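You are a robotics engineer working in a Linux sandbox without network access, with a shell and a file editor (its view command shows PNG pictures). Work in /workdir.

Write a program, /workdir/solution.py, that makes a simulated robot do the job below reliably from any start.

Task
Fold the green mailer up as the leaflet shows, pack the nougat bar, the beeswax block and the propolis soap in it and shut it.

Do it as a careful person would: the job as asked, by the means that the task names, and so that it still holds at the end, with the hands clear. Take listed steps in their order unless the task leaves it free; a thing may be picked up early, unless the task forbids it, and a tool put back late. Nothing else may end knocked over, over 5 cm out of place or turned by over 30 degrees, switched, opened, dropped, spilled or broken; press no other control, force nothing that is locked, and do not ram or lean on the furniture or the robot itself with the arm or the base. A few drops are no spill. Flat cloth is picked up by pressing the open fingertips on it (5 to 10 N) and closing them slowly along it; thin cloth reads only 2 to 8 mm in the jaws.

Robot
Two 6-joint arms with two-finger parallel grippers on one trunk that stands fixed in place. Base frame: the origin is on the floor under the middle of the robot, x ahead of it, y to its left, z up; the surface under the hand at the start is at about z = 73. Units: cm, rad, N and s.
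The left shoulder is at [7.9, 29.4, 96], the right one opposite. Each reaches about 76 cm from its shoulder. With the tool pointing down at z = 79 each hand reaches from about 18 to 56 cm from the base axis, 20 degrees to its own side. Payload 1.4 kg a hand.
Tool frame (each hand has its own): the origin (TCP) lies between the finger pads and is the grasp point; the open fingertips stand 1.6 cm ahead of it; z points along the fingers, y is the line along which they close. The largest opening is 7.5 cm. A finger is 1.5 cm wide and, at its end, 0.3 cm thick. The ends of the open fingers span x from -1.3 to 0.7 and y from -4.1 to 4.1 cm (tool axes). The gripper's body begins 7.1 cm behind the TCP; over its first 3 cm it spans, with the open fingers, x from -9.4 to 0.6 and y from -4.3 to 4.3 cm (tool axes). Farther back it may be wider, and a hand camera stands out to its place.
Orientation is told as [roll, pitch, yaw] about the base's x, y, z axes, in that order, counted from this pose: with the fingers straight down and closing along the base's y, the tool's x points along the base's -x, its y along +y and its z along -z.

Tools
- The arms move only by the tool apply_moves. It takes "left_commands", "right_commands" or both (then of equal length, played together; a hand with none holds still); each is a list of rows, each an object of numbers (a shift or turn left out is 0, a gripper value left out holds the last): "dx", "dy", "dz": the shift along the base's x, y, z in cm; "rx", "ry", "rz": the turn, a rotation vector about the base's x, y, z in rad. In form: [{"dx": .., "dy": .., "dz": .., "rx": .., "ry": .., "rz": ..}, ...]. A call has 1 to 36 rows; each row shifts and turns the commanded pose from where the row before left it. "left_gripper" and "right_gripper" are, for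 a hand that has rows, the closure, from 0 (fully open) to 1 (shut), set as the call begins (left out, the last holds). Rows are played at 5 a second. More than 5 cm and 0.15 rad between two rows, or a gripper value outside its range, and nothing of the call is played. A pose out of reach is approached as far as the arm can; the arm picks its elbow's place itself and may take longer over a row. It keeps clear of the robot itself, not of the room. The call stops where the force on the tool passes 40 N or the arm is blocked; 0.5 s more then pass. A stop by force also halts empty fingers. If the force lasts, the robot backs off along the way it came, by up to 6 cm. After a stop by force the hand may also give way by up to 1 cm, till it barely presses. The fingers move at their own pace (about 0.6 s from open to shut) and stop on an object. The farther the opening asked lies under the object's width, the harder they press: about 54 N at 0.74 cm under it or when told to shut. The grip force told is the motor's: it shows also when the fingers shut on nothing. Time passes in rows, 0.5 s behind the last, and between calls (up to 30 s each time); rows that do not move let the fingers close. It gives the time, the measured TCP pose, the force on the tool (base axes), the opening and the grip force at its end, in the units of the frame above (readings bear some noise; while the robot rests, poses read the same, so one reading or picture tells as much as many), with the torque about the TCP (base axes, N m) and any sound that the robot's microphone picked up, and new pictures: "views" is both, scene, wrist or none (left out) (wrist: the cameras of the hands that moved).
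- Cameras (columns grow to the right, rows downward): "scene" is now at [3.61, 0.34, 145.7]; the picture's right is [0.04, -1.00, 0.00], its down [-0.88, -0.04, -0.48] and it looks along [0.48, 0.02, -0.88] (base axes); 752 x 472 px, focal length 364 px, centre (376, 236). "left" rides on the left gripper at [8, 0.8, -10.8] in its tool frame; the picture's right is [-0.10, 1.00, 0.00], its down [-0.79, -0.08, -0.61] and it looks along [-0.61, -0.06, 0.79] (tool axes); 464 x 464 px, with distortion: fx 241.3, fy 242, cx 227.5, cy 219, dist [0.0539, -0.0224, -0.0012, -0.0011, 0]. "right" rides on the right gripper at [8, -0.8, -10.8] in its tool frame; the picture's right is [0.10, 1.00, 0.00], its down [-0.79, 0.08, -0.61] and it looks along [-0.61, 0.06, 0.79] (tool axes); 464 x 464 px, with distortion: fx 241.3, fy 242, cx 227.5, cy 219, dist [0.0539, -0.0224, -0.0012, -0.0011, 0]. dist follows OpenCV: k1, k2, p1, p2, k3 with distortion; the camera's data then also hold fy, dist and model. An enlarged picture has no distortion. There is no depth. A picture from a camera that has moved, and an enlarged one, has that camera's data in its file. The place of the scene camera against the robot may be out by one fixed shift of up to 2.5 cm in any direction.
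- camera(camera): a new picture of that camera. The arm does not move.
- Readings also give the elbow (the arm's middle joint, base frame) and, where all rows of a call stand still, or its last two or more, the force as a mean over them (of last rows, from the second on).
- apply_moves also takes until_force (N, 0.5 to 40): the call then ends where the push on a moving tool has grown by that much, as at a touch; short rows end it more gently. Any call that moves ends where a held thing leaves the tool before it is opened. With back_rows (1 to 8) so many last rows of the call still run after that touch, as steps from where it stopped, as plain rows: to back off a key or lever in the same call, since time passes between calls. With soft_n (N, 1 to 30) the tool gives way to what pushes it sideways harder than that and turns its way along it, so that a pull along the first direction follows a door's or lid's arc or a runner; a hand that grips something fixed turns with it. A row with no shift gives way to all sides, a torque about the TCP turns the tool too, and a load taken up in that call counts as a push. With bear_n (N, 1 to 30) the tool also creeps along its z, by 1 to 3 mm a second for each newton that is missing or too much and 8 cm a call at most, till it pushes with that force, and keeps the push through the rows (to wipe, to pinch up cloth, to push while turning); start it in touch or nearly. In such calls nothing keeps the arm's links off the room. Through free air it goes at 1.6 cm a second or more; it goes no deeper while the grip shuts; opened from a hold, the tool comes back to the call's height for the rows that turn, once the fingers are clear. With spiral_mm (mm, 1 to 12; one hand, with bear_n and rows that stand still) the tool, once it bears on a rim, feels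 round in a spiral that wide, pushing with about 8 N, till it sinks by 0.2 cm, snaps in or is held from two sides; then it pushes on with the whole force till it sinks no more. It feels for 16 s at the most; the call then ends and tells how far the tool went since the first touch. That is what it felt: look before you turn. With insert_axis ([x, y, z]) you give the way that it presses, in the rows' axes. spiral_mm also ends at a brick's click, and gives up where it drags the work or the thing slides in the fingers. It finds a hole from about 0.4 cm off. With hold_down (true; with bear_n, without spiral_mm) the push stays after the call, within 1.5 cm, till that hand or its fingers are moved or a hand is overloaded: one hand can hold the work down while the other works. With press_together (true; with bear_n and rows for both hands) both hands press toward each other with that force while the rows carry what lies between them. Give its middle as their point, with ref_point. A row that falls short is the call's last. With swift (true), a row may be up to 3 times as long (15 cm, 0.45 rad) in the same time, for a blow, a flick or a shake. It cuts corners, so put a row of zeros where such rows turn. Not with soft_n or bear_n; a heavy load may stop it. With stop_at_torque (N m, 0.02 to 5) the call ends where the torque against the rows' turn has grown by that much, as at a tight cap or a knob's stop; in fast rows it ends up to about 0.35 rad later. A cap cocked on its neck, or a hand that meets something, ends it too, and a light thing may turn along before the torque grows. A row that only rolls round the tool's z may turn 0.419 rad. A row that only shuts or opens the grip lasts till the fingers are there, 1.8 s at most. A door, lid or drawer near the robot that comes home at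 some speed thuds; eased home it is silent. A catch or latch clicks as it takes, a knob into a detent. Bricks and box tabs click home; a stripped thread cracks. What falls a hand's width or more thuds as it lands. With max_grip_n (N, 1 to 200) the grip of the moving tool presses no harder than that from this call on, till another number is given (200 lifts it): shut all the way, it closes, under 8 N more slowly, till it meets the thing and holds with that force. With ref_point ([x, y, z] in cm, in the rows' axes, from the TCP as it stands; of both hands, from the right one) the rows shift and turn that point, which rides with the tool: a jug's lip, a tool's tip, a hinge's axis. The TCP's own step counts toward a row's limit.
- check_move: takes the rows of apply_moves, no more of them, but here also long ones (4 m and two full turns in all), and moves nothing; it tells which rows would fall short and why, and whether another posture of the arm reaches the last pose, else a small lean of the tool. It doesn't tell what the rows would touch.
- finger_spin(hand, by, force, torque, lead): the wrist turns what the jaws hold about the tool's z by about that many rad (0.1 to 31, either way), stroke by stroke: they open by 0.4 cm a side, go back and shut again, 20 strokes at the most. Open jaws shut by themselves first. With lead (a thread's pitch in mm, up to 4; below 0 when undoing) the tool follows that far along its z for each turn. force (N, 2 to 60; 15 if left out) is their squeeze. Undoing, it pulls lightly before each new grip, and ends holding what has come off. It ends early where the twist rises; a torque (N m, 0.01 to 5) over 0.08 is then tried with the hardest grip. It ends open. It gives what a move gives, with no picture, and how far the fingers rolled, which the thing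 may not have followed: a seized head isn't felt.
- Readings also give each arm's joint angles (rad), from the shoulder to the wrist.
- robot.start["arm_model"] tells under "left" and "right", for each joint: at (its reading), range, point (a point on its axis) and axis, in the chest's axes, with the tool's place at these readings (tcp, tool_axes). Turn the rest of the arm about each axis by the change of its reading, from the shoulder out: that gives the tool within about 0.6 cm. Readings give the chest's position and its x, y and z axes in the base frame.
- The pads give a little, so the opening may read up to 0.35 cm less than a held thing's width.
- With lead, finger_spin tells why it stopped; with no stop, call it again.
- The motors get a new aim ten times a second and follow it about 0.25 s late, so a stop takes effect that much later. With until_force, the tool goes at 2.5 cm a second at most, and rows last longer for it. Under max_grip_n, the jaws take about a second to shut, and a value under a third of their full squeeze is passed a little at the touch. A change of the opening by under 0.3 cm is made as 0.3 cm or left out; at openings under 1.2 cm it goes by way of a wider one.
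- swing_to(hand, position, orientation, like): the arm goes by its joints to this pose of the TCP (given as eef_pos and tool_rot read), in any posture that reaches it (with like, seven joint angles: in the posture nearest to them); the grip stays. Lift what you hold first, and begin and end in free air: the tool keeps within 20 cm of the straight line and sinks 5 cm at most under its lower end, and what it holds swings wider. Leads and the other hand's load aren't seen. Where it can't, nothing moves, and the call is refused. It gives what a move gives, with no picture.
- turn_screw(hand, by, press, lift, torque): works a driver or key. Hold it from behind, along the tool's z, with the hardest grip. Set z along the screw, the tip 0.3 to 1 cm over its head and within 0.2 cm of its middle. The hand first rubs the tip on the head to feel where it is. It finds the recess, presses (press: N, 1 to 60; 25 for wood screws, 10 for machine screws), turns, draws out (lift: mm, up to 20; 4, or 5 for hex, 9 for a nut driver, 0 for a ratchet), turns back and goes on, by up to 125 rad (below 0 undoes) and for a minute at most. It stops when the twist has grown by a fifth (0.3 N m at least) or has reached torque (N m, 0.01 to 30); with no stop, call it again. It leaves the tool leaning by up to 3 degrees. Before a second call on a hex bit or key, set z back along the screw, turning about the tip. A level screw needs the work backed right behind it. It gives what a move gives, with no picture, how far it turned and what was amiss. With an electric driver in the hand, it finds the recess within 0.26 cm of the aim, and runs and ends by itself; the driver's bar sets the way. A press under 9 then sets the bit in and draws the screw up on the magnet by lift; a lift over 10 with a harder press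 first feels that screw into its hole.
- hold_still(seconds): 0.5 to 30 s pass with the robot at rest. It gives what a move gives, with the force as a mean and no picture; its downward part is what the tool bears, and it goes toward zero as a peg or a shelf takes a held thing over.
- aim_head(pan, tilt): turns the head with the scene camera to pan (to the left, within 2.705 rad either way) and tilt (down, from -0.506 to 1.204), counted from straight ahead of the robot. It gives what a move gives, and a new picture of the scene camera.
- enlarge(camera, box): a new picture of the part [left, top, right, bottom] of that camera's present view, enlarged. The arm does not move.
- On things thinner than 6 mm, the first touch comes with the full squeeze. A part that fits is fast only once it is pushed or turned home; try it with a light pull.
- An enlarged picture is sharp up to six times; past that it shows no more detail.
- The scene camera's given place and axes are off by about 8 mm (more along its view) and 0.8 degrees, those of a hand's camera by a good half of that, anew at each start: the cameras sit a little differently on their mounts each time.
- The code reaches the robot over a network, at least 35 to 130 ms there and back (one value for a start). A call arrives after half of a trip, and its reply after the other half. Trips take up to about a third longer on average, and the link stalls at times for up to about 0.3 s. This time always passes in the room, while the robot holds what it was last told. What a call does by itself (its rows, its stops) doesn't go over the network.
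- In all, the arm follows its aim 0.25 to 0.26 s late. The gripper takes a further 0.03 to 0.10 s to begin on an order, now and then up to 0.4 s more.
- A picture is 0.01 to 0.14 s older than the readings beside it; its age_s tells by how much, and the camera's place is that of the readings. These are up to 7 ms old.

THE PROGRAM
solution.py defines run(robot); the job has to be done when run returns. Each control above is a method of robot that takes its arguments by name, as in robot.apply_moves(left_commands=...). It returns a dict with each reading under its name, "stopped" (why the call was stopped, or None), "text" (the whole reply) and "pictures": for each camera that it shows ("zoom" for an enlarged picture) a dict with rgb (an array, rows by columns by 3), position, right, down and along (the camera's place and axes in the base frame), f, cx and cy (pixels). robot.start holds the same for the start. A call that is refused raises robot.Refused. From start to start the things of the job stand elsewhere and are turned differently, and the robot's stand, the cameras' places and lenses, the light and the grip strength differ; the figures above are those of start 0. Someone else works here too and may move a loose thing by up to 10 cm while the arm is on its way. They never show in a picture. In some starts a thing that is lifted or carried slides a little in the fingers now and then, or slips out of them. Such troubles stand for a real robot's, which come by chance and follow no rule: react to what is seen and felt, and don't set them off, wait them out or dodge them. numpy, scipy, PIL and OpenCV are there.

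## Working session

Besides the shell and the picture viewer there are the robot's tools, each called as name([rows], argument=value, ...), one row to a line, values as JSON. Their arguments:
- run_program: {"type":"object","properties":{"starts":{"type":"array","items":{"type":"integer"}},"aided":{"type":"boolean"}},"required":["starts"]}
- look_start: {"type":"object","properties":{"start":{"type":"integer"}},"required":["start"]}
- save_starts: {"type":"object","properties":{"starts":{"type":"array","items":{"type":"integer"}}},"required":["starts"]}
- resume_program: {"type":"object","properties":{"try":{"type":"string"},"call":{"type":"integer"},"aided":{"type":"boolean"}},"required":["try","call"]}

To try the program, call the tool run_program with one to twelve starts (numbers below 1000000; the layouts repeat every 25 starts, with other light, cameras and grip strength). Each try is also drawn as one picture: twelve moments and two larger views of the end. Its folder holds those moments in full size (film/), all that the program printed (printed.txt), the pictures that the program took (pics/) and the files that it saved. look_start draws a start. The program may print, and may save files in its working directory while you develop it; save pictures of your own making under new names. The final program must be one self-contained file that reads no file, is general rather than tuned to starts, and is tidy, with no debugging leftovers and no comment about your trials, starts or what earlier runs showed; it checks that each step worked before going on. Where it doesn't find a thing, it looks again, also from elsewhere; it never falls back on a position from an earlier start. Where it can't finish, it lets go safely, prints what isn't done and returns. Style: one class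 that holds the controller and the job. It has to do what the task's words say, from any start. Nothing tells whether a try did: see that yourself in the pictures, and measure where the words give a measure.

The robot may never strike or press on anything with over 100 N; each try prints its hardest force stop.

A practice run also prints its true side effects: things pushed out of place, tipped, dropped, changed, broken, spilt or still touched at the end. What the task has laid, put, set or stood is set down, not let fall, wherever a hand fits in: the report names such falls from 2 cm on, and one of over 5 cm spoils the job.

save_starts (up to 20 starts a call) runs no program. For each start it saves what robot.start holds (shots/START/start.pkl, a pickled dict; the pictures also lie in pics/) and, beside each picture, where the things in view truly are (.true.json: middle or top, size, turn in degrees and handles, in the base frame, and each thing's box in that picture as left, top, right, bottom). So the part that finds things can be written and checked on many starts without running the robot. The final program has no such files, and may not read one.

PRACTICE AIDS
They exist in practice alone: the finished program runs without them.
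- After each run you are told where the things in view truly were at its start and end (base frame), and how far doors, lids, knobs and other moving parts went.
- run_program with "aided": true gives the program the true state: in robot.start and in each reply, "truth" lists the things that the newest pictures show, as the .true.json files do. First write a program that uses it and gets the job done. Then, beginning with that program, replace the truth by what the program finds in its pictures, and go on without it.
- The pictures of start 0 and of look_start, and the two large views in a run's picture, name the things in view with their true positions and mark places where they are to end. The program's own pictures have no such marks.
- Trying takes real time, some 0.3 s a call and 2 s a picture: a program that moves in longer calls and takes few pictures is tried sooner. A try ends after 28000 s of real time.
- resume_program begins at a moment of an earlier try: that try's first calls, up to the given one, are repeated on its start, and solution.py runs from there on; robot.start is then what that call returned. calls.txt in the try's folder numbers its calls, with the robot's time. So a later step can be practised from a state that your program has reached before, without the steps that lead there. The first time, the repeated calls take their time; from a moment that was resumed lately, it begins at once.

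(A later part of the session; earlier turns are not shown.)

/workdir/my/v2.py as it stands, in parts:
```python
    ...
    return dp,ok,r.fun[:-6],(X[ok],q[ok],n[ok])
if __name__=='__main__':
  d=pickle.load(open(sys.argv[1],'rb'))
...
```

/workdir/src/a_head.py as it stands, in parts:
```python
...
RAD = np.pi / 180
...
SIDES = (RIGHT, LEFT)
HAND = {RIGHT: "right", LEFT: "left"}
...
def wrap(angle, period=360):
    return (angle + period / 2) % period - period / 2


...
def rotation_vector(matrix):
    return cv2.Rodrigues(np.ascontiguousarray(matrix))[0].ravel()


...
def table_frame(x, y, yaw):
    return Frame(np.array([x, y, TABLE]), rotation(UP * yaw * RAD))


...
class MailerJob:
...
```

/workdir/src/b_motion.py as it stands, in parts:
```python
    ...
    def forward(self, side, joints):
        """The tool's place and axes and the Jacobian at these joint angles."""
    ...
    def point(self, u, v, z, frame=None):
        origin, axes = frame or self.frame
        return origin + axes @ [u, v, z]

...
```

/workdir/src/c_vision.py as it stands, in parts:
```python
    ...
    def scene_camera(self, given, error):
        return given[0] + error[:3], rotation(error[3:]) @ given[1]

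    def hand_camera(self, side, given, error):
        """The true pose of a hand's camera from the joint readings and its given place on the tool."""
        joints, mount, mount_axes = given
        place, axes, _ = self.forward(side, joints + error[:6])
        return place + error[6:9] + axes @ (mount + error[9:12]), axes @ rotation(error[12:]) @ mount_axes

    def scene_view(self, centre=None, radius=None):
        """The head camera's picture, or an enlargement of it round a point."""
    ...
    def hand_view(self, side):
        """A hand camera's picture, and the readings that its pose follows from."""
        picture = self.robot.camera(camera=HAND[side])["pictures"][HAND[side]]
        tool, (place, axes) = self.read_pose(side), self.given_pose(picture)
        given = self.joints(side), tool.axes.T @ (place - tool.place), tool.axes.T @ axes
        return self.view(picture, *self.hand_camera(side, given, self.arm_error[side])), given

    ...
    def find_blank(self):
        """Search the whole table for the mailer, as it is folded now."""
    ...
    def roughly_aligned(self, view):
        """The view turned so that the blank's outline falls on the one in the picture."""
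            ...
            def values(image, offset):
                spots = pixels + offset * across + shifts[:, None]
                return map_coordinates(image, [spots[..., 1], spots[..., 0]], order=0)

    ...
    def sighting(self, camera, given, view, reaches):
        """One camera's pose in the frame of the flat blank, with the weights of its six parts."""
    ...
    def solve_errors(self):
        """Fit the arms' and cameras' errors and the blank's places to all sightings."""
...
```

run_program(starts=[2,5,7,13,15,20], aided=true)

```text
start 2: the program ran to its end; ended at 39 s after 40 calls; force stops 0; side effects: none; picture: runs/080_start2/film.png
truly, at the start (base frame, cm): green mailer middle [43.4, -0.5, 73.1], turned -132.0 degrees; nougat bar middle [49.7, 27.1, 73.8], turned -130.0 degrees; green mailer inside top [43.7, -0.8, 73.3], turned -132.0 degrees; beeswax block middle [37.2, 15.2, 73.8], turned -52.0 degrees; propolis soap middle [36.7, -27.3, 73.9], turned -41.0 degrees; green mailer right front ear middle [31.7, -3.4, 73.1], turned to -0.0 degrees (shut 90.0, open 0.0); green mailer right inner wall middle [32.7, -12.6, 73.1], turned to 0.0 degrees (shut 90.0, open 0.0); green mailer right wall top middle [34.4, -10.6, 73.1], turned to -0.0 degrees (shut 90.0, open 0.0); green mailer right outer wall middle [36.3, -8.6, 73.1], turned to -0.0 degrees (shut 90.0, open 0.0); green mailer right back ear middle [41.9, -12.6, 73.1], turned to 0.0 degrees (shut 90.0, open 0.0); green mailer front wall middle [38.2, 4.1, 73.1], turned to 0.0 degrees (shut 90.0, open 0.0); green mailer left front ear middle [44.9, 11.5, 73.1], turned to -0.0 degrees (shut 90.0, open 0.0); green mailer back wall middle [48.7, -5.3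, 73.1], turned to -0.0 degrees (shut 90.0, open 0.0); green mailer right lid wing middle [47.9, -16.5, 73.1], turned to 0.0 degrees (shut 90.0, open 0.0); green mailer left outer wall middle [50.6, 7.5, 73.1], turned to -0.0 degrees (shut 90.0, open 0.0); green mailer left wall top middle [52.4, 9.5, 73.1], turned to -0.0 degrees (shut 90.0, open 0.0)
truly, at the end (base frame, cm): green mailer middle [43.4, -0.5, 73.1], turned -132.0 degrees; nougat bar middle [49.7, 27.1, 73.8], turned -130.0 degrees; green mailer inside top [43.7, -0.8, 73.3], turned -132.0 degrees; beeswax block middle [37.2, 15.2, 73.8], turned -52.0 degrees; propolis soap middle [36.7, -27.3, 73.9], turned -41.0 degrees; green mailer left front ear middle [44.9, 11.5, 73.1], turned to -0.0 degrees (shut 90.0, open 0.0); green mailer right lid wing middle [47.9, -16.5, 73.1], turned to 0.0 degrees (shut 90.0, open 0.0); green mailer left outer wall middle [50.6, 7.5, 73.1], turned to -0.0 degrees (shut 90.0, open 0.0); green mailer right back ear middle [41.9, -12.6, 73.1], turned to 0.0 degrees (shut 90.0, open 0.0); green mailer left wall top middle [52.4, 9.5, 73.1], turned to -0.0 degrees (shut 90.0, open 0.0); green mailer front wall middle [38.2, 4.1, 73.1], turned to 0.0 degrees (shut 90.0, open 0.0); green mailer left inner wall middle [54.2, 11.5, 73.1], turned to 0.0 degrees (shut 90.0, open 0.0); green mailer right wall top middle [34.4, -10.6, 73.1], turned to -0.0 degrees (shut 90.0, open 0.0); green mailer right outer wall middle [36.3, -8.6, 73.1], turned to -0.0 degrees (shut 90.0, open 0.0); green mailer right inner wall middle [32.7, -12.6, 73.1], turned to 0.0 degrees (shut 90.0, open 0.0); green mailer lid middle [53.8, -9.8, 73.1], turned to -0.0 degrees (shut 90.0, open 0.0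)
truly, parts that move: green mailer right front ear turns from 90 (shut) to 0 (open) degrees: -0 at the start, -0 to -0 on the way, -0 at the end; green mailer right inner wall turns from 90 (shut) to 0 (open) degrees: 0 at the start, 0 to 0 on the way, 0 at the end; green mailer right wall top turns from 90 (shut) to 0 (open) degrees: -0 at the start, -0 to -0 on the way, -0 at the end; green mailer right outer wall turns from 90 (shut) to 0 (open) degrees: -0 at the start, -0 to -0 on the way, -0 at the end; green mailer right back ear turns from 90 (shut) to 0 (open) degrees: 0 at the start, 0 to 0 on the way, 0 at the end; green mailer front wall turns from 90 (shut) to 0 (open) degrees: 0 at the start, 0 to 0 on the way, 0 at the end; green mailer left front ear turns from 90 (shut) to 0 (open) degrees: -0 at the start, -0 to -0 on the way, -0 at the end; green mailer back wall turns from 90 (shut) to 0 (open) degrees: -0 at the start, -0 to -0 on the way, -0 at the end
46.242870396949 -0.4028763834216079 -131.74498904604317

start 5: the program ran to its end; ended at 38 s after 40 calls; force stops 0; side effects: none; picture: runs/080_start5/film.png
truly, at the start (base frame, cm): green mailer middle [28.6, 1.9, 73.1], turned -35.0 degrees; nougat bar middle [24.1, 32.1, 73.8], turned 110.0 degrees; green mailer inside top [28.8, 2.2, 73.3], turned -35.0 degrees; beeswax block middle [38.4, 32.1, 73.8], turned 17.0 degrees; propolis soap middle [19.1, -16.4, 73.9], turned 0.0 degrees; green mailer tuck flap middle [40.3, 18.7, 73.1], turned to -0.0 degrees (shut 90.0, open 0.0); green mailer left lid wing middle [29.3, 18.5, 73.1], turned to 0.0 degrees (shut 90.0, open 0.0); green mailer front wall middle [24.5, -3.8, 73.1], turned to 0.0 degrees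 (shut 90.0, open 0.0); green mailer lid middle [36.6, 13.3, 73.1], turned to -0.0 degrees (shut 90.0, open 0.0); green mailer right front ear middle [32.7, -9.5, 73.1], turned to -0.0 degrees (shut 90.0, open 0.0); green mailer right outer wall middle [37.4, -4.3, 73.1], turned to -0.0 degrees (shut 90.0, open 0.0); green mailer left front ear middle [16.4, 2.0, 73.1], turned to -0.0 degrees (shut 90.0, open 0.0); green mailer right wall top middle [39.6, -5.8, 73.1], turned to -0.0 degrees (shut 90.0, open 0.0); green mailer back wall middle [32.6, 7.7, 73.1], turned to -0.0 degrees (shut 90.0, open 0.0); green mailer left outer wall middle [19.8, 8.1, 73.1], turned to -0.0 degrees (shut 90.0, open 0.0); green mailer right inner wall middle [41.8, -7.3, 73.1], turned to 0.0 degrees (shut 90.0, open 0.0)
truly, at the end (base frame, cm): green mailer middle [28.6, 1.9, 73.1], turned -35.0 degrees; nougat bar middle [24.1, 32.1, 73.8], turned 110.0 degrees; green mailer inside top [28.8, 2.2, 73.3], turned -35.0 degrees; beeswax block middle [38.4, 32.1, 73.8], turned 17.0 degrees; propolis soap middle [19.1, -16.4, 73.9], turned 0.0 degrees; green mailer tuck flap middle [40.3, 18.7, 73.1], turned to -0.0 degrees (shut 90.0, open 0.0); green mailer right wall top middle [39.6, -5.8, 73.1], turned to -0.0 degrees (shut 90.0, open 0.0); green mailer right inner wall middle [41.8, -7.3, 73.1], turned to 0.0 degrees (shut 90.0, open 0.0); green mailer right outer wall middle [37.4, -4.3, 73.1], turned to -0.0 degrees (shut 90.0, open 0.0); green mailer right front ear middle [32.7, -9.5, 73.1], turned to -0.0 degrees (shut 90.0, open 0.0); green mailer lid middle [36.6, 13.3, 73.1], turned to -0.0 degrees (shut 90.0, open 0.0); green mailer left lid wing middle [29.3, 18.5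, 73.1], turned to 0.0 degrees (shut 90.0, open 0.0); green mailer right back ear middle [40.7, 1.8, 73.1], turned to 0.0 degrees (shut 90.0, open 0.0); green mailer right lid wing middle [43.9, 8.3, 73.1], turned to 0.0 degrees (shut 90.0, open 0.0); green mailer back wall middle [32.6, 7.7, 73.1], turned to -0.0 degrees (shut 90.0, open 0.0); green mailer front wall middle [24.5, -3.8, 73.1], turned to 0.0 degrees (shut 90.0, open 0.0)
truly, parts that move: green mailer tuck flap turns from 90 (shut) to 0 (open) degrees: -0 at the start, -0 to -0 on the way, -0 at the end; green mailer left lid wing turns from 90 (shut) to 0 (open) degrees: 0 at the start, 0 to 0 on the way, 0 at the end; green mailer front wall turns from 90 (shut) to 0 (open) degrees: 0 at the start, 0 to 0 on the way, 0 at the end; green mailer lid turns from 90 (shut) to 0 (open) degrees: -0 at the start, -0 to -0 on the way, -0 at the end; green mailer right front ear turns from 90 (shut) to 0 (open) degrees: -0 at the start, -0 to -0 on the way, -0 at the end; green mailer right outer wall turns from 90 (shut) to 0 (open) degrees: -0 at the start, -0 to -0 on the way, -0 at the end; green mailer left front ear turns from 90 (shut) to 0 (open) degrees: -0 at the start, -0 to -0 on the way, -0 at the end; green mailer right wall top turns from 90 (shut) to 0 (open) degrees: -0 at the start, -0 to -0 on the way, -0 at the end
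30.000366513983323 2.656430900898912 -35.26467144530297

start 7: the program ran to its end; ended at 40 s after 40 calls; force stops 0; side effects: none; picture: runs/080_start7/film.png
truly, at the start (base frame, cm): green mailer middle [55.6, 11.7, 73.1], turned 114.0 degrees; nougat bar middle [50.1, 41.1, 73.8], turned 12.0 degrees; green mailer inside top [55.2, 11.6, 73.3], turned 114.0 degrees; beeswax block middle [39.9, 31.5, 73.8], turned 146.0 degrees; propolis soap middle [44.3, -8.9, 73.9], turned -162.0 degrees; green mailer tuck flap middle [36.8, 3.5, 73.1], turned to -0.0 degrees (shut 90.0, open 0.0); green mailer right lid wing middle [39.2, 14.3, 73.1], turned to 0.0 degrees (shut 90.0, open 0.0); green mailer right back ear middle [45.3, 18.1, 73.1], turned to 0.0 degrees (shut 90.0, open 0.0); green mailer lid middle [42.8, 6.1, 73.1], turned to -0.0 degrees (shut 90.0, open 0.0); green mailer right inner wall middle [49.1, 26.5, 73.1], turned to 0.0 degrees (shut 90.0, open 0.0); green mailer left lid wing middle [46.3, -2.0, 73.1], turned to 0.0 degrees (shut 90.0, open 0.0); green mailer right wall top middle [50.2, 24.1, 73.1], turned to -0.0 degrees (shut 90.0, open 0.0); green mailer right outer wall middle [51.3, 21.6, 73.1], turned to -0.0 degrees (shut 90.0, open 0.0); green mailer back wall middle [49.1, 8.9, 73.1], turned to -0.0 degrees (shut 90.0, open 0.0); green mailer left back ear middle [53.3, -0.2, 73.1], turned to 0.0 degrees (shut 90.0, open 0.0); green mailer right front ear middle [57.9, 23.6, 73.1], turned to -0.0 degrees (shut 90.0, open 0.0)
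truly, at the end (base frame, cm): green mailer middle [55.6, 11.7, 73.1], turned 114.0 degrees; nougat bar middle [50.1, 41.1, 73.8], turned 12.0 degrees; green mailer inside top [55.2, 11.6, 73.3], turned 114.0 degrees; beeswax block middle [39.9, 31.5, 73.8], turned 146.0 degrees; propolis soap middle [44.3, -8.9, 73.9], turned -162.0 degrees; green mailer right back ear middle [45.3, 18.1, 73.1], turned to 0.0 degrees (shut 90.0, open 0.0); green mailer left lid wing middle [46.3, -2.0, 73.1], turned to 0.0 degrees (shut 90.0, open 0.0); green mailer right lid wing middle [39.2, 14.3, 73.1], turned to 0.0 degrees (shut 90.0, open 0.0); green mailer right outer wall middle [51.3, 21.6, 73.1], turned to -0.0 degrees (shut 90.0, open 0.0); green mailer right wall top middle [50.2, 24.1, 73.1], turned to -0.0 degrees (shut 90.0, open 0.0); green mailer right inner wall middle [49.1, 26.5, 73.1], turned to 0.0 degrees (shut 90.0, open 0.0); green mailer left back ear middle [53.3, -0.2, 73.1], turned to 0.0 degrees (shut 90.0, open 0.0); green mailer back wall middle [49.1, 8.9, 73.1], turned to -0.0 degrees (shut 90.0, open 0.0); green mailer tuck flap middle [36.8, 3.5, 73.1], turned to -0.0 degrees (shut 90.0, open 0.0); green mailer lid middle [42.8, 6.1, 73.1], turned to -0.0 degrees (shut 90.0, open 0.0); green mailer right front ear middle [57.9, 23.6, 73.1], turned to -0.0 degrees (shut 90.0, open 0.0)
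truly, parts that move: green mailer tuck flap turns from 90 (shut) to 0 (open) degrees: -0 at the start, -0 to -0 on the way, -0 at the end; green mailer right lid wing turns from 90 (shut) to 0 (open) degrees: 0 at the start, 0 to 0 on the way, 0 at the end; green mailer right back ear turns from 90 (shut) to 0 (open) degrees: 0 at the start, 0 to 0 on the way, 0 at the end; green mailer lid turns from 90 (shut) to 0 (open) degrees: -0 at the start, -0 to -0 on the way, -0 at the end; green mailer right inner wall turns from 90 (shut) to 0 (open) degrees: 0 at the start, 0 to 0 on the way, 0 at the end; green mailer left lid wing turns from 90 (shut) to 0 (open) degrees: 0 at the start, 0 to 0 on the way, 0 at the end; green mailer right wall top turns from 90 (shut) to 0 (open) degrees: -0 at the start, -0 to -0 on the way, -0 at the end; green mailer right outer wall turns from 90 (shut) to 0 (open) degrees: -0 at the start, -0 to -0 on the way, -0 at the end
55.17403059297285 12.225327687625041 113.44204105479675

start 13: the program ran to its end; ended at 41 s after 40 calls; force stops 0; side effects: none; picture: runs/080_start13/film.png
truly, at the start (base frame, cm): green mailer middle [43.2, 10.4, 73.1], turned -35.0 degrees; nougat bar middle [28.1, 44.3, 73.8], turned 53.0 degrees; green mailer inside top [43.4, 10.7, 73.3], turned -35.0 degrees; beeswax block middle [25.1, 29.2, 73.8], turned -50.0 degrees; propolis soap middle [31.7, -4.0, 73.9], turned -171.0 degrees; green mailer left inner wall middle [29.9, 19.6, 73.1], turned to 0.0 degrees (shut 90.0, open 0.0); green mailer left front ear middle [31.1, 10.4, 73.1], turned to -0.0 degrees (shut 90.0, open 0.0); green mailer left wall top middle [32.1, 18.1, 73.1], turned to -0.0 degrees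 (shut 90.0, open 0.0); green mailer front wall middle [39.2, 4.6, 73.1], turned to 0.0 degrees (shut 90.0, open 0.0); green mailer left back ear middle [39.0, 21.7, 73.1], turned to 0.0 degrees (shut 90.0, open 0.0); green mailer left outer wall middle [34.4, 16.5, 73.1], turned to -0.0 degrees (shut 90.0, open 0.0); green mailer left lid wing middle [43.9, 27.0, 73.1], turned to 0.0 degrees (shut 90.0, open 0.0); green mailer right front ear middle [47.5, -1.0, 73.1], turned to -0.0 degrees (shut 90.0, open 0.0); green mailer back wall middle [47.2, 16.2, 73.1], turned to -0.0 degrees (shut 90.0, open 0.0); green mailer lid middle [51.2, 21.9, 73.1], turned to -0.0 degrees (shut 90.0, open 0.0); green mailer right outer wall middle [52.0, 4.3, 73.1], turned to -0.0 degrees (shut 90.0, open 0.0)
truly, at the end (base frame, cm): green mailer middle [43.2, 10.4, 73.1], turned -35.0 degrees; nougat bar middle [28.1, 44.3, 73.8], turned 53.0 degrees; green mailer inside top [43.4, 10.7, 73.3], turned -35.0 degrees; beeswax block middle [25.1, 29.2, 73.8], turned -50.0 degrees; propolis soap middle [31.7, -4.0, 73.9], turned -171.0 degrees; green mailer back wall middle [47.2, 16.2, 73.1], turned to -0.0 degrees (shut 90.0, open 0.0); green mailer left back ear middle [39.0, 21.7, 73.1], turned to 0.0 degrees (shut 90.0, open 0.0); green mailer right front ear middle [47.5, -1.0, 73.1], turned to -0.0 degrees (shut 90.0, open 0.0); green mailer left lid wing middle [43.9, 27.0, 73.1], turned to 0.0 degrees (shut 90.0, open 0.0); green mailer lid middle [51.2, 21.9, 73.1], turned to -0.0 degrees (shut 90.0, open 0.0); green mailer left outer wall middle [34.4, 16.5, 73.1], turned to -0.0 degrees (shut 90.0, open 0.0); green mailer left wall top middle [32.1, 18.1, 73.1], turned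 to -0.0 degrees (shut 90.0, open 0.0); green mailer front wall middle [39.2, 4.6, 73.1], turned to 0.0 degrees (shut 90.0, open 0.0); green mailer tuck flap middle [54.9, 27.2, 73.1], turned to -0.0 degrees (shut 90.0, open 0.0); green mailer right outer wall middle [52.0, 4.3, 73.1], turned to -0.0 degrees (shut 90.0, open 0.0); green mailer left inner wall middle [29.9, 19.6, 73.1], turned to 0.0 degrees (shut 90.0, open 0.0)
truly, parts that move: green mailer left inner wall turns from 90 (shut) to 0 (open) degrees: 0 at the start, 0 to 0 on the way, 0 at the end; green mailer left front ear turns from 90 (shut) to 0 (open) degrees: -0 at the start, -0 to -0 on the way, -0 at the end; green mailer left wall top turns from 90 (shut) to 0 (open) degrees: -0 at the start, -0 to -0 on the way, -0 at the end; green mailer front wall turns from 90 (shut) to 0 (open) degrees: 0 at the start, 0 to 0 on the way, 0 at the end; green mailer left back ear turns from 90 (shut) to 0 (open) degrees: 0 at the start, 0 to 0 on the way, 0 at the end; green mailer left outer wall turns from 90 (shut) to 0 (open) degrees: -0 at the start, -0 to -0 on the way, -0 at the end; green mailer left lid wing turns from 90 (shut) to 0 (open) degrees: 0 at the start, 0 to 0 on the way, 0 at the end; green mailer right front ear turns from 90 (shut) to 0 (open) degrees: -0 at the start, -0 to -0 on the way, -0 at the end
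45.004164918515805 13.23483859056628 -35.11103858138555

start 15: the program ran to its end; ended at 37 s after 40 calls; force stops 0; side effects: none; picture: runs/080_start15/film.png
truly, at the start (base frame, cm): green mailer middle [45.6, -4.2, 73.1], turned -12.0 degrees; nougat bar middle [41.9, 25.3, 73.8], turned 0.0 degrees; green mailer inside top [45.6, -3.8, 73.3], turned -12.0 degrees; beeswax block middle [56.5, 21.8, 73.8], turned 171.0 degrees; propolis soap middle [33.4, -20.3, 73.9], turned -162.0 degrees; green mailer left front ear middle [34.4, -8.9, 73.1], turned to -0.0 degrees (shut 90.0, open 0.0); green mailer front wall middle [44.1, -11.0, 73.1], turned to 0.0 degrees (shut 90.0, open 0.0); green mailer left outer wall middle [35.0, -2.0, 73.1], turned to -0.0 degrees (shut 90.0, open 0.0); green mailer left wall top middle [32.3, -1.5, 73.1], turned to -0.0 degrees (shut 90.0, open 0.0); green mailer left inner wall middle [29.7, -0.9, 73.1], turned to 0.0 degrees (shut 90.0, open 0.0); green mailer right front ear middle [53.9, -12.9, 73.1], turned to -0.0 degrees (shut 90.0, open 0.0); green mailer left lid wing middle [39.7, 11.4, 73.1], turned to 0.0 degrees (shut 90.0, open 0.0); green mailer left back ear middle [37.2, 4.6, 73.1], turned to 0.0 degrees (shut 90.0, open 0.0); green mailer back wall middle [47.0, 2.8, 73.1], turned to -0.0 degrees (shut 90.0, open 0.0); green mailer right outer wall middle [56.1, -6.3, 73.1], turned to -0.0 degrees (shut 90.0, open 0.0); green mailer right wall top middle [58.8, -6.9, 73.1], turned to -0.0 degrees (shut 90.0, open 0.0)
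truly, at the end (base frame, cm): green mailer middle [45.6, -4.2, 73.1], turned -12.0 degrees; nougat bar middle [41.9, 25.3, 73.8], turned 0.0 degrees; green mailer inside top [45.6, -3.8, 73.3], turned -12.0 degrees; beeswax block middle [56.5, 21.8, 73.8], turned 171.0 degrees; propolis soap middle [33.4, -20.3, 73.9], turned -162.0 degrees; green mailer front wall middle [44.1, -11.0, 73.1], turned to 0.0 degrees (shut 90.0, open 0.0); green mailer left lid wing middle [39.7, 11.4, 73.1], turned to 0.0 degrees (shut 90.0, open 0.0); green mailer lid middle [48.4, 9.5, 73.1], turned to -0.0 degrees (shut 90.0, open 0.0); green mailer tuck flap middle [49.7, 15.9, 73.1], turned to -0.0 degrees (shut 90.0, open 0.0); green mailer right front ear middle [53.9, -12.9, 73.1], turned to -0.0 degrees (shut 90.0, open 0.0); green mailer left front ear middle [34.4, -8.9, 73.1], turned to -0.0 degrees (shut 90.0, open 0.0); green mailer left back ear middle [37.2, 4.6, 73.1], turned to 0.0 degrees (shut 90.0, open 0.0); green mailer back wall middle [47.0, 2.8, 73.1], turned to -0.0 degrees (shut 90.0, open 0.0); green mailer right outer wall middle [56.1, -6.3, 73.1], turned to -0.0 degrees (shut 90.0, open 0.0); green mailer left outer wall middle [35.0, -2.0, 73.1], turned to -0.0 degrees (shut 90.0, open 0.0); green mailer right lid wing middle [57.1, 7.8, 73.1], turned to 0.0 degrees (shut 90.0, open 0.0)
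truly, parts that move: green mailer left front ear turns from 90 (shut) to 0 (open) degrees: -0 at the start, -0 to -0 on the way, -0 at the end; green mailer front wall turns from 90 (shut) to 0 (open) degrees: 0 at the start, 0 to 0 on the way, 0 at the end; green mailer left outer wall turns from 90 (shut) to 0 (open) degrees: -0 at the start, -0 to -0 on the way, -0 at the end; green mailer left wall top turns from 90 (shut) to 0 (open) degrees: -0 at the start, -0 to -0 on the way, -0 at the end; green mailer left inner wall turns from 90 (shut) to 0 (open) degrees: 0 at the start, 0 to 0 on the way, 0 at the end; green mailer right front ear turns from 90 (shut) to 0 (open) degrees: -0 at the start, -0 to -0 on the way, -0 at the end; green mailer left lid wing turns from 90 (shut) to 0 (open) degrees: 0 at the start, 0 to 0 on the way, 0 at the end; green mailer left back ear turns from 90 (shut) to 0 (open) degrees: 0 at the start, 0 to 0 on the way, 0 at the end
45.4530817285714 -4.43981202088872 -12.435901616470632

start 20: the program ran to its end; ended at 41 s after 40 calls; force stops 0; side effects: none; picture: runs/080_start20/film.png
truly, at the start (base frame, cm): green mailer middle [34.7, -4.5, 73.1], turned 108.0 degrees; nougat bar middle [33.4, 24.3, 73.8], turned -1.0 degrees; green mailer inside top [34.3, -4.6, 73.3], turned 108.0 degrees; beeswax block middle [20.4, 16.8, 73.8], turned 143.0 degrees; propolis soap middle [41.5, -29.5, 73.9], turned -54.0 degrees; green mailer left wall top middle [38.9, -17.3, 73.1], turned to -0.0 degrees (shut 90.0, open 0.0); green mailer left outer wall middle [38.0, -14.7, 73.1], turned to -0.0 degrees (shut 90.0, open 0.0); green mailer left back ear middle [31.2, -16.1, 73.1], turned to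 0.0 degrees (shut 90.0, open 0.0); green mailer left inner wall middle [39.7, -19.9, 73.1], turned to -0.0 degrees (shut 90.0, open 0.0); green mailer left front ear middle [44.4, -11.8, 73.1], turned to -0.0 degrees (shut 90.0, open 0.0); green mailer left lid wing middle [24.2, -17.3, 73.1], turned to 0.0 degrees (shut 90.0, open 0.0); green mailer right wall top middle [30.5, 8.3, 73.1], turned to 0.0 degrees (shut 90.0, open 0.0); green mailer right inner wall middle [29.7, 10.8, 73.1], turned to 0.0 degrees (shut 90.0, open 0.0); green mailer back wall middle [28.0, -6.7, 73.1], turned to -0.0 degrees (shut 90.0, open 0.0); green mailer right outer wall middle [31.3, 5.7, 73.1], turned to -0.0 degrees (shut 90.0, open 0.0); green mailer right front ear middle [38.1, 7.1, 73.1], turned to -0.0 degrees (shut 90.0, open 0.0)
truly, at the end (base frame, cm): green mailer middle [34.7, -4.5, 73.1], turned 108.0 degrees; nougat bar middle [33.4, 24.3, 73.8], turned -1.0 degrees; green mailer inside top [34.3, -4.6, 73.3], turned 108.0 degrees; beeswax block middle [20.4, 16.8, 73.8], turned 143.0 degrees; propolis soap middle [41.5, -29.5, 73.9], turned -54.0 degrees; green mailer left inner wall middle [39.7, -19.9, 73.1], turned to -0.0 degrees (shut 90.0, open 0.0); green mailer left wall top middle [38.9, -17.3, 73.1], turned to -0.0 degrees (shut 90.0, open 0.0); green mailer right front ear middle [38.1, 7.1, 73.1], turned to -0.0 degrees (shut 90.0, open 0.0); green mailer left outer wall middle [38.0, -14.7, 73.1], turned to -0.0 degrees (shut 90.0, open 0.0); green mailer left back ear middle [31.2, -16.1, 73.1], turned to 0.0 degrees (shut 90.0, open 0.0); green mailer right outer wall middle [31.3, 5.7, 73.1], turned to -0.0 degrees (shut 90.0, open 0.0); green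 mailer right wall top middle [30.5, 8.3, 73.1], turned to 0.0 degrees (shut 90.0, open 0.0); green mailer right inner wall middle [29.7, 10.8, 73.1], turned to 0.0 degrees (shut 90.0, open 0.0); green mailer left front ear middle [44.4, -11.8, 73.1], turned to -0.0 degrees (shut 90.0, open 0.0); green mailer front wall middle [41.4, -2.3, 73.1], turned to 0.0 degrees (shut 90.0, open 0.0); green mailer left lid wing middle [24.2, -17.3, 73.1], turned to 0.0 degrees (shut 90.0, open 0.0)
truly, parts that move: green mailer left wall top turns from 90 (shut) to 0 (open) degrees: -0 at the start, -0 to -0 on the way, -0 at the end; green mailer left outer wall turns from 90 (shut) to 0 (open) degrees: -0 at the start, -0 to -0 on the way, -0 at the end; green mailer left back ear turns from 90 (shut) to 0 (open) degrees: 0 at the start, 0 to 0 on the way, 0 at the end; green mailer left inner wall turns from 90 (shut) to 0 (open) degrees: -0 at the start, -0 to -0 on the way, -0 at the end; green mailer left front ear turns from 90 (shut) to 0 (open) degrees: -0 at the start, -0 to -0 on the way, -0 at the end; green mailer left lid wing turns from 90 (shut) to 0 (open) degrees: 0 at the start, 0 to 0 on the way, 0 at the end; green mailer right wall top turns from 90 (shut) to 0 (open) degrees: 0 at the start, 0 to 0 on the way, 0 at the end; green mailer right inner wall turns from 90 (shut) to 0 (open) degrees: 0 at the start, 0 to 0 on the way, 0 at the end
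36.321928093192575 -5.490548082337814 107.28232694022148
```

```bash
cd /workdir; for d in $(ls -d runs/* | tail -6); do echo $d; cut -c1-200 $d/printed.txt | head -5; ls -la $d/rec.pkl | cut -c20-; done
```

```text
runs/080_start13
45.004164918515805 13.23483859056628 -35.11103858138555
agent 18835104 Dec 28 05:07 runs/080_start13/rec.pkl
runs/080_start15
45.4530817285714 -4.43981202088872 -12.435901616470632
agent 18834972 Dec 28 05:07 runs/080_start15/rec.pkl
runs/080_start2
46.242870396949 -0.4028763834216079 -131.74498904604317
agent 18835377 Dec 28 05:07 runs/080_start2/rec.pkl
runs/080_start20
36.321928093192575 -5.490548082337814 107.28232694022148
agent 18836699 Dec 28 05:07 runs/080_start20/rec.pkl
runs/080_start5
30.000366513983323 2.656430900898912 -35.26467144530297
agent 18836149 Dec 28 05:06 runs/080_start5/rec.pkl
runs/080_start7
55.17403059297285 12.225327687625041 113.44204105479675
agent 18835823 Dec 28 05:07 runs/080_start7/rec.pkl
```

```bash
cd /workdir
cat > my/cal.py <<'E'
import pickle,sys,time,numpy as np
sys.path.insert(0,'.'); from solution import *
np.set_printoptions(precision=2,suppress=True,linewidth=220)
class R:
    def __init__(s,d): s.start=d['start']; s.log=d['log']; s.k=1
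    def nxt(s,**k): n,a,rd,r=s.log[s.k]; s.k+=1; return r
    camera=enlarge=nxt
def load(f):
    d=pickle.load(open(f,'rb')); r=R(d); j=MailerJob(r); j.find_blank(); b=j.box
    m=j.point(0,5,0,table_frame(b['x'],b['y'],b['yaw'])); v=j.scene_view(m,24)
    S=j.sighting('scene',j.scene_given,v,(6,3,2)); idx=[-1]
    for k in range(12):
        for s in SIDES:
            j.reading=r.log[r.k][2]; v,g=j.hand_view(s); x=j.sighting(s,g,j.roughly_aligned(v),(20,12,6,3)); S+=x; idx+=[k]*len(x)
    return j,d,S,np.array(idx)
if __name__=='__main__':
  for f in sys.argv[1:]:
    t=time.time(); j,d,S,idx=load(f); b=dict(j.box); t1=time.time(); T={x['name']:x for x in d['log'][1][3]['truth']}; m=T['green mailer']
    j.sightings=[([b['x'],b['y'],b['yaw']],S)]; res=j.solve_errors(); 
    print(f,'n',len(S),'t %.1f %.1f'%(t1-t,time.time()-t1),'box err',np.array([j.box['x']-m['centre'][0],j.box['y']-m['centre'][1],wrap(j.box['yaw']-m['yaw'])]),'scene',j.scene_error[:3],j.scene_error[3:]/RAD)
    for s in SIDES:
        e=j.arm_error[s]; k=[i for i,x in enumerate(S) if x[0]==s]
        print('  ',HAND[s][0],e[:6]/RAD,e[6:9],e[9:12],e[12:]/RAD,'chi',' '.join('%d:%.0f'%(idx[i],np.linalg.norm(res[i])) for i in k))
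    pickle.dump((S,idx,b,j.arm_error,j.scene_error,j.box),open(f.replace('rec','cal'),'wb'))
E
python my/cal.py runs/080_*/rec.pkl
```

```text
runs/080_start13/rec.pkl n 25 t 3.0 1.7 box err [1.2  1.06 0.16] scene [ 0.24 -0.95 -0.89] [-0.54  0.19 -0.13]
   r [-0.02  0.85 -1.41  0.51  0.49 -0.2 ] [0.76 0.73 0.01] [-0.    0.26  0.15] [ 0.04  0.04 -0.1 ] chi 0:1 1:3 2:2 3:1 4:2 5:2 6:1 7:1 8:2 9:2 10:3 11:3
   l [-0.27 -1.19  0.38 -3.2   0.84 -0.52] [-0.49  0.81 -0.02] [ 0.19 -0.08 -0.22] [0.16 0.   0.04] chi 0:2 1:1 2:4 3:2 4:4 5:2 6:1 7:1 8:3 9:1 10:2 11:3
runs/080_start15/rec.pkl n 25 t 3.0 2.0 box err [ 0.34 -0.98 -0.89] scene [ 1.08 -1.04 -2.03] [ 0.44 -0.31 -0.4 ]
   r [-1.22 -0.59  0.07  1.35  0.07 -2.87] [ 0.3   0.05 -0.4 ] [-0.1  -0.08  0.13] [-0.16 -0.27 -0.02] chi 0:1 1:2 2:2 3:1 4:1 5:1 6:2 7:1 8:2 9:2 10:1 11:1
   l [ 0.52 -0.54  0.16 -4.57 -2.25  1.81] [-0.82  0.38  0.07] [ 0.08 -0.03 -0.27] [ 0.18 -0.3  -0.01] chi 0:1 1:1 2:1 3:1 4:1 5:1 6:1 7:2 8:2 9:2 10:2 11:2
runs/080_start2/rec.pkl n 25 t 2.8 1.8 box err [0.49 0.1  0.65] scene [-0.78 -0.   -0.84] [-0.19  0.73  0.27]
   r [ 0.29 -0.81  0.57 -0.53  1.23 -3.73] [ 0.28  0.26 -0.16] [ 0.63  0.1  -0.  ] [ 0.23  0.15 -0.12] chi 0:1 1:1 2:4 3:2 4:2 5:2 6:2 7:1 8:3 9:1 10:1 11:3
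   l [-0.96  0.7  -0.36  3.96 -0.34 -1.66] [ 1.52 -0.26 -0.06] [-0.36 -0.06  0.52] [-0.15 -0.01  0.04] chi 0:3 1:4 2:1 3:2 4:1 5:3 6:3 7:1 8:2 9:2 10:5 11:3
runs/080_start20/rec.pkl n 25 t 2.3 1.8 box err [-0.31 -0.71 -0.78] scene [-0.26  0.67  0.13] [-0.27  1.15 -0.18]
   r [-1.8  -0.75  0.49  2.75 -2.45  2.58] [ 0.41 -0.61 -0.53] [ 0.36 -0.11 -0.72] [ 0.27 -1.07  0.07] chi 0:2 1:2 2:2 3:2 4:1 5:1 6:1 7:1 8:2 9:2 10:2 11:2
   l [ 0.3   0.27 -0.64 -0.54 -1.13  2.48] [-0.32  0.28  0.09] [ 0.65 -0.21 -0.2 ] [0.1  0.06 0.04] chi 0:1 1:1 2:2 3:1 4:1 5:2 6:1 7:1 8:1 9:1 10:1 11:1
runs/080_start5/rec.pkl n 25 t 2.7 2.0 box err [-0.11  0.22  0.02] scene [-0.28 -0.25 -1.2 ] [-0.27  0.36  0.15]
   r [-0.    0.16 -0.09  0.45  0.45 -1.34] [0.24 0.17 0.02] [-0.16 -0.17  0.1 ] [-0.23 -0.11  0.04] chi 0:2 1:2 2:3 3:1 4:2 5:3 6:2 7:2 8:2 9:2 10:2 11:2
   l [-0.44  0.17 -0.85  4.27  1.11  2.76] [0.83 0.27 0.11] [ 0.56 -0.2  -0.24] [0.1  0.23 0.04] chi 0:2 1:2 2:6 3:2 4:3 5:4 6:2 7:2 8:6 9:2 10:3 11:6
runs/080_start7/rec.pkl n 25 t 2.8 1.9 box err [ 0.19 -0.42 -1.02] scene [ 0.31 -0.49 -0.25] [-0.01 -0.2  -0.51]
   r [-1.18 -1.01  1.21  1.46 -0.24  0.23] [ 0.66  0.09 -0.24] [ 0.54  0.37 -0.53] [ 0.15 -0.24 -0.13] chi 0:1 1:1 2:2 3:1 4:1 5:2 6:2 7:1 8:2 9:2 10:2 11:1
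   l [ 1.22 -0.84  0.6  -3.1   2.48  1.59] [-0.85  0.13  0.14] [ 0.12  0.12 -0.67] [-0.06 -0.17 -0.07] chi 0:1 1:1 2:2 3:2 4:1 5:1 6:1 7:1 8:2 9:1 10:3 11:2
```

```bash
cd /workdir; cat > my/cal2.py <<'E'
import pickle,sys,time,numpy as np
sys.path.insert(0,'.'); from solution import *
np.set_printoptions(precision=2,suppress=True,linewidth=220)
class R:
    def __init__(s,d): s.start=d['start']
for f in sys.argv[1:]:
    d=pickle.load(open(f,'rb')); j=MailerJob(R(d)); S,idx,b,ae,se,bb=pickle.load(open(f.replace('rec','cal'),'rb')); m={x['name']:x for x in d['log'][1][3]['truth']}['green mailer']
    def tau(s,q):
        P,A,J=j.forward(s,q); return np.r_[0,0,-1,np.cross(A@[-3,0,-13],[0,0,-1])]@J
    TA=[None if c=='scene' else tau(c,g[0]) for c,g,*_ in S]
    def err(e,t): x=e[:15].copy(); x[:6]+=e[15:21]*t/[30,30,30,10,5,3]+e[21:27]*np.tanh(t/.7); return x
    for name,sh,sag,bl,use in (('none',.02,1e-5,1e-5,None),('shift',.8,1e-5,1e-5,None),('sag',.02,.02,1e-5,None),('shift+sag',.8,.02,1e-5,None),('sh+back',.8,1e-5,.01,None),('shift6',.8,1e-5,1e-5,(-1,0,1,2,3,4,5))):
        sp=np.array(2*([.06]*6+[sh]*3+[.35]*3+[.008]*3+[sag]*6+[bl]*6)+[1.2]*3+[.012]*3)
        def mis(v,full=False):
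            o,A=table_frame(*v[60:]); out=[]; tp=[]
            for (c,g,p,a,W),t,i in zip(S,TA,idx):
                if use and i not in use and not full: continue
                pose=j.scene_camera(g,v[54:60]) if c=='scene' else j.hand_camera(c,g,err(v[:27] if c==1 else v[27:54],t))
                r=np.r_[pose[0]-o-A@p,rotation_vector(pose[1]@(A@a).T)]; out.append(W@r)
                if full and c!='scene': tp.append(r[:3]+np.cross(r[3:],pose[1]@g[2].T@([0,0,1.8]-g[1])))
            return (np.array(out),np.array(tp)) if full else np.r_[np.concatenate(out),v[:60]/sp]
        v=least_squares(mis,np.r_[np.zeros(60),b['x'],b['y'],b['yaw']],x_scale=np.r_[sp,1,1,1],max_nfev=10).x; o,tp=mis(v,True)
        print(f[9:16],name.ljust(9),'chi2 %4.0f'%(o**2).sum(),'tip rms',np.sqrt((tp**2).mean(0)),'max %.2f'%np.abs(tp).max(),'box',np.array([v[60]-m['centre'][0],v[61]-m['centre'][1],wrap(v[62]-m['yaw'])]),'mounts',v[9:12],v[36:39])
E
python my/cal2.py runs/080_*/rec.pkl
```

```text
start13 none      chi2   54 tip rms [0.05 0.08 0.08] max 0.19 box [ 0.94 -0.92 -1.33] mounts [0.02 0.27 0.21] [ 0.27 -0.12 -0.42]
start13 shift     chi2   47 tip rms [0.06 0.07 0.07] max 0.18 box [ 0.56 -0.   -0.3 ] mounts [0.02 0.26 0.18] [ 0.27 -0.14 -0.39]
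start13 sag       chi2   33 tip rms [0.04 0.07 0.06] max 0.15 box [ 0.89 -0.86 -1.25] mounts [0.03 0.25 0.23] [ 0.3  -0.15 -0.36]
start13 shift+sag chi2   32 tip rms [0.05 0.07 0.05] max 0.16 box [ 0.58 -0.04 -0.31] mounts [0.03 0.24 0.22] [ 0.31 -0.16 -0.29]
start13 sh+back   chi2   40 tip rms [0.06 0.07 0.06] max 0.19 box [ 0.58 -0.08 -0.32] mounts [0.03 0.25 0.22] [ 0.31 -0.14 -0.32]
start13 shift6    chi2   60 tip rms [0.06 0.07 0.07] max 0.15 box [ 0.69 -0.08 -0.27] mounts [0.06 0.25 0.26] [ 0.31 -0.17 -0.31]
start15 none      chi2   62 tip rms [0.05 0.07 0.07] max 0.21 box [ 0.52 -1.83 -1.8 ] mounts [-0.08 -0.08  0.17] [ 0.08 -0.02 -0.34]
start15 shift     chi2   56 tip rms [0.05 0.07 0.07] max 0.20 box [ 0.36 -0.99 -0.91] mounts [-0.1  -0.09  0.14] [ 0.08 -0.04 -0.27]
start15 sag       chi2   40 tip rms [0.05 0.07 0.06] max 0.20 box [ 0.46 -1.59 -1.65] mounts [-0.05 -0.08  0.26] [ 0.1  -0.03 -0.28]
start15 shift+sag chi2   38 tip rms [0.05 0.07 0.06] max 0.21 box [ 0.37 -0.9  -0.87] mounts [-0.05 -0.09  0.26] [ 0.11 -0.04 -0.18]
start15 sh+back   chi2   41 tip rms [0.05 0.07 0.07] max 0.18 box [ 0.34 -1.   -0.9 ] mounts [-0.07 -0.09  0.19] [ 0.12 -0.03 -0.21]
start15 shift6    chi2   67 tip rms [0.06 0.07 0.07] max 0.21 box [ 0.48 -0.91 -0.83] mounts [-0.08 -0.07  0.21] [ 0.07 -0.04 -0.25]
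start2/ none      chi2   68 tip rms [0.08 0.08 0.07] max 0.25 box [-0.74  0.69  1.85] mounts [ 0.73  0.11 -0.13] [-0.42 -0.05  0.92]
start2/ shift     chi2   64 tip rms [0.07 0.08 0.08] max 0.24 box [-0.5   0.02  0.87] mounts [ 0.73  0.1  -0.17] [-0.44 -0.03  0.82]
start2/ sag       chi2   48 tip rms [0.06 0.08 0.06] max 0.22 box [-0.66  0.57  1.71] mounts [ 0.78  0.1  -0.05] [-0.4  -0.02  0.92]
start2/ shift+sag chi2   49 tip rms [0.06 0.08 0.06] max 0.23 box [-0.4  -0.    0.85] mounts [ 0.78  0.1  -0.03] [-0.41 -0.02  0.88]
start2/ sh+back   chi2   55 tip rms [0.07 0.08 0.07] max 0.25 box [-0.49  0.06  0.87] mounts [ 0.78  0.09 -0.09] [-0.43 -0.04  0.85]
start2/ shift6    chi2   73 tip rms [0.07 0.08 0.09] max 0.24 box [-0.5  -0.02  0.86] mounts [ 0.72  0.08 -0.17] [-0.42 -0.04  0.73]
start20 none      chi2   84 tip rms [0.11 0.07 0.09] max 0.32 box [-0.45 -0.66 -1.13] mounts [ 0.34 -0.08 -0.7 ] [ 0.6  -0.18 -0.43]
start20 shift     chi2   57 tip rms [0.09 0.07 0.08] max 0.28 box [-0.25 -0.65 -0.7 ] mounts [ 0.34 -0.09 -0.62] [ 0.65 -0.21 -0.2 ]
start20 sag       chi2   60 tip rms [0.09 0.07 0.08] max 0.30 box [-0.46 -0.55 -1.01] mounts [ 0.39 -0.1  -0.56] [ 0.61 -0.18 -0.43]
start20 shift+sag chi2   42 tip rms [0.08 0.07 0.06] max 0.27 box [-0.11 -0.57 -0.68] mounts [ 0.42 -0.09 -0.37] [ 0.68 -0.19 -0.15]
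start20 sh+back   chi2   49 tip rms [0.09 0.07 0.07] max 0.29 box [-0.2  -0.64 -0.73] mounts [ 0.39 -0.1  -0.49] [ 0.67 -0.21 -0.16]
start20 shift6    chi2   71 tip rms [0.1  0.08 0.08] max 0.34 box [-0.07 -0.63 -0.68] mounts [ 0.35 -0.06 -0.43] [ 0.67 -0.17 -0.13]
start5/ none      chi2   73 tip rms [0.1  0.08 0.11] max 0.27 box [-0.99  0.44  1.16] mounts [-0.2  -0.29  0.16] [ 0.84 -0.29 -0.69]
start5/ shift     chi2   66 tip rms [0.08 0.08 0.11] max 0.27 box [-0.8   0.1   0.19] mounts [-0.22 -0.3   0.11] [ 0.84 -0.25 -0.76]
start5/ sag       chi2   50 tip rms [0.08 0.09 0.1 ] max 0.26 box [-0.91  0.23  0.93] mounts [-0.19 -0.33  0.12] [ 0.91 -0.25 -0.52]
start5/ shift+sag chi2   48 tip rms [0.08 0.09 0.1 ] max 0.26 box [-0.65 -0.02  0.15] mounts [-0.19 -0.32  0.15] [ 0.92 -0.26 -0.48]
start5/ sh+back   chi2   54 tip rms [0.08 0.08 0.1 ] max 0.26 box [-0.74  0.06  0.2 ] mounts [-0.2  -0.3   0.16] [ 0.89 -0.25 -0.61]
start5/ shift6    chi2   80 tip rms [0.1  0.09 0.11] max 0.30 box [-0.68  0.07  0.14] mounts [-0.22 -0.31  0.18] [ 0.84 -0.24 -0.59]
start7/ none      chi2   66 tip rms [0.07 0.06 0.07] max 0.16 box [ 0.56 -1.66 -2.33] mounts [ 0.56  0.37 -0.49] [ 0.12  0.13 -0.7 ]
start7/ shift     chi2   64 tip rms [0.06 0.07 0.08] max 0.16 box [ 0.22 -0.44 -1.04] mounts [ 0.54  0.37 -0.53] [ 0.12  0.12 -0.67]
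start7/ sag       chi2   49 tip rms [0.06 0.06 0.06] max 0.15 box [ 0.48 -1.32 -2.1 ] mounts [ 0.57  0.35 -0.46] [ 0.17  0.13 -0.63]
start7/ shift+sag chi2   47 tip rms [0.06 0.06 0.06] max 0.15 box [ 0.3  -0.35 -1.  ] mounts [ 0.57  0.35 -0.44] [ 0.19  0.12 -0.52]
start7/ sh+back   chi2   53 tip rms [0.07 0.06 0.07] max 0.17 box [ 0.23 -0.45 -1.02] mounts [ 0.56  0.36 -0.47] [ 0.18  0.13 -0.57]
start7/ shift6    chi2   94 tip rms [0.09 0.07 0.08] max 0.21 box [ 0.49 -0.45 -1.03] mounts [ 0.6   0.33 -0.36] [ 0.17  0.1  -0.49]
```

```bash
cd /workdir; for r in 036 037 038 039 040 042; do echo "-- $r"; grep -aE "hold|edge|press|drag|under|grip|turned" runs/${r}_start15/log.txt | cut -c1-170; done; cat runs/038_start15/log.txt | sed -n 3,8p | cut -c1-150; python - <<'E'
import pickle,cv2,numpy as np
ims=[]
for s in (2,5,20):
    d=pickle.load(open(f'runs/080_start{s}/rec.pkl','rb'))
    for k in (3+12,3+13):
        p=list(d['log'][k][3]['pictures'].values())[0]['rgb']; ims.append(p[...,::-1])
cv2.imwrite('my/m.png',np.vstack([np.hstack(ims[:3]),np.hstack(ims[3:])]))
E
```

```text
-- 036
[6.9] press l:[7.06,0.07,0.05] e[-0.1,0.1,0.0] F[0,6,-1] w0.0 r:[2.98,0.22,0.44] e[-0.0,0.2,0.4] F[2,-1,4] w0.0  | M[-0.1,-0.0,0.1] 0 t0 
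[9.7] drag l:[4.96,5.11,3.33] e[0.0,0.0,0.0] F[-4,-5,4] w0.0 r:[2.77,2.01,0.45] e[0.0,0.0,0.0] F[1,0,2] w0.0  STOP stopped in row 8 (left hand): the force on the tool pas
[26.4] hold l:[6.86,-2.68,0.28] e[0.5,-0.0,1.5] F[-3,3,20] w0.0  <stops so far=1,the hardest at 47 N> | M[0.0,0.0,0.2] 0 t0 
edge [9.1,-2.62,0.23]
under [8.69,-2.69,0.24] | M[-0.4,0.0,0.2] 0 t0 F=1
[39.9] hold l:[0.67,-3.03,0.44] e[0.6,-0.0,1.6] F[-6,2,16] w0.0  <stops so far=1,the hardest at 47 N> | M[-1.5,-0.3,0.1] -1 t0 
-- 037
[7.0] press l:[7.12,-0.15,0.28] e[-0.1,-0.1,0.2] F[-1,0,10] w0.0 r:[3.34,-0.1,0.25] e[0.3,-0.1,0.2] F[0,2,6] w0.0  | M[0.0,0.0,0.1] 0 t0 
[9.2] drag l:[6.88,1.89,0.37] e[0.1,1.8,0.3] F[0,6,3] w0.0 r:[3.23,1.47,0.29] e[0.2,1.4,0.2] F[1,3,6] w0.0  | M[0.3,2.5,0.2] -7 t0 
[17.2] hold l:[0.92,-3.03,0.03] e[-0.1,-0.2,-0.1] F[-10,-2,27] w0.0  | M[0.0,0.0,0.1] 0 t0 
edge [7.26,-2.11,0.4] e [-2.0,0.7,0.5] F [-1,2,-2] oth [0.9,-3.0,0.0] [8,-1,26] | M[0.1,0.0,0.1] 0 t0 
edge [7.14,-2.22,0.38] e [-2.1,0.5,0.5] F [2,-2,0] oth [0.9,-3.0,0.0] [8,0,26] | M[0.1,0.0,0.1] 0 t0 
-- 038
[16.9] hold l:[7.24,-2.91,0.06] e[-0.2,-0.1,-0.0] F[-1,-2,17] w0.0  | M[0.0,0.0,0.2] 0 t0 
edge [9.14,-2.88,-0.03] e [1.8,-0.1,-0.0] F [9,-1,1] oth [7.2,-2.9,0.1] [3,-1,18] | M[0.0,0.0,0.2] 0 t0 F=1
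under [7.36,-2.97,1.3] e [0.1,-0.2,0.3] F [1,0,2] oth [7.2,-2.9,0.1] [2,-2,17] | M[-0.1,-0.1,1.3] 0 t14 B=14 F=1 Lo=2
[36.1] hold l:[-0.12,-2.93,0.1] e[0.1,-0.1,-0.0] F[-2,1,21] w0.0  | M[0.1,-0.1,0.1] 0 t0 B=14 F=29 Lo=1
-- 039
[54.9] hold r:[0.26,-3.01,-0.09] e[0.2,-0.2,-0.2] F[6,-2,19] w0.0  | M[0.1,0.0,0.1] 0 t0 B=14 F=72
-- 040
[55.0] hold r:[0.25,-2.98,-0.02] e[0.2,-0.2,-0.1] F[4,1,15] w0.0  | M[0.1,0.0,0.1] 0 t0 B=14 F=72
-- 042
grip [5.3,-0.97,1.85] e [0.0,0.0,0.0] F [0,1,1] oth [30.1,-4.0,16.0] [1,1,0] | M[0.1,-0.1,0.2] 1 t0 B=67 F=72 L=-18 T=1?
turned [7.16,-1.03,10.01] e [0.3,-0.0,0.0] F [0,1,-2] oth [15.8,-22.3,16.0] [1,1,0] | M[0.3,-0.2,0.1] 1 t0 B=67 F=72 L=-18 T=1?
grip [5.31,3.02,1.83] e [0.1,0.0,0.0] F [0,0,0] oth [16.5,-21.8,16.0] [0,0,0] | M[0.2,-0.0,0.2] 1 t0 B=66 F=71 L=-18 T=1?
turned [7.0,3.08,9.87] e [0.1,0.1,-0.1] F [0,0,-2] oth [0.2,-27.3,16.0] [1,0,-1] | M[0.0,0.1,0.1] 1 t0 B=66 F=71 L=-18 T=1?
[109.0] hold l:[2.19,-1.69,0.25] e[-0.2,-0.2,0.1] F[-5,-4,23] w0.0  | M[0.0,0.0,0.1] 0 t0 B=66 F=71 L=-18 T=1?
12 [8.91,-2.9,2.37] e [1.9,-0.1,-0.2] F [6,2,-2] oth [7.2,-2.9,0.1] [2,-2,18] | M[0.0,0.0,0.9] 0 t9 B=9 F=3 Lo=1
30 [7.86,-2.96,5.81] e [2.1,-0.2,-0.2] F [8,1,0] oth [7.2,-2.9,0.1] [4,-2,18] | M[-0.3,-0.0,1.9] 0 t22 B=22 F=6 Lo=2
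42 [6.75,-2.97,7.89] e [2.4,-0.2,-0.1] F [7,0,0] oth [7.2,-2.9,0.1] [3,-1,18] | M[-0.7,-0.1,2.6] 0 t32 B=32 F=6 Lo=2
52 [5.41,-3.04,9.55] e [2.6,-0.3,0.1] F [9,1,4] oth [7.2,-2.9,0.1] [2,-1,17] | M[-1.1,-0.0,3.2] 0 t41 B=40 F=6 Lo=2
rel [10.55,-2.95,5.62] e [0.2,-0.1,0.1] F [-2,3,0] oth [7.2,-2.9,0.1] [3,0,18] | M[-0.1,-0.1,1.3] 0 t14 B=14 F=1 Lo=2
under [7.36,-2.97,1.3] e [0.1,-0.2,0.3] F [1,0,2] oth [7.2,-2.9,0.1] [2,-2,17] | M[-0.1,-0.1,1.3] 0 t14 B=14 F=1 Lo=2
```

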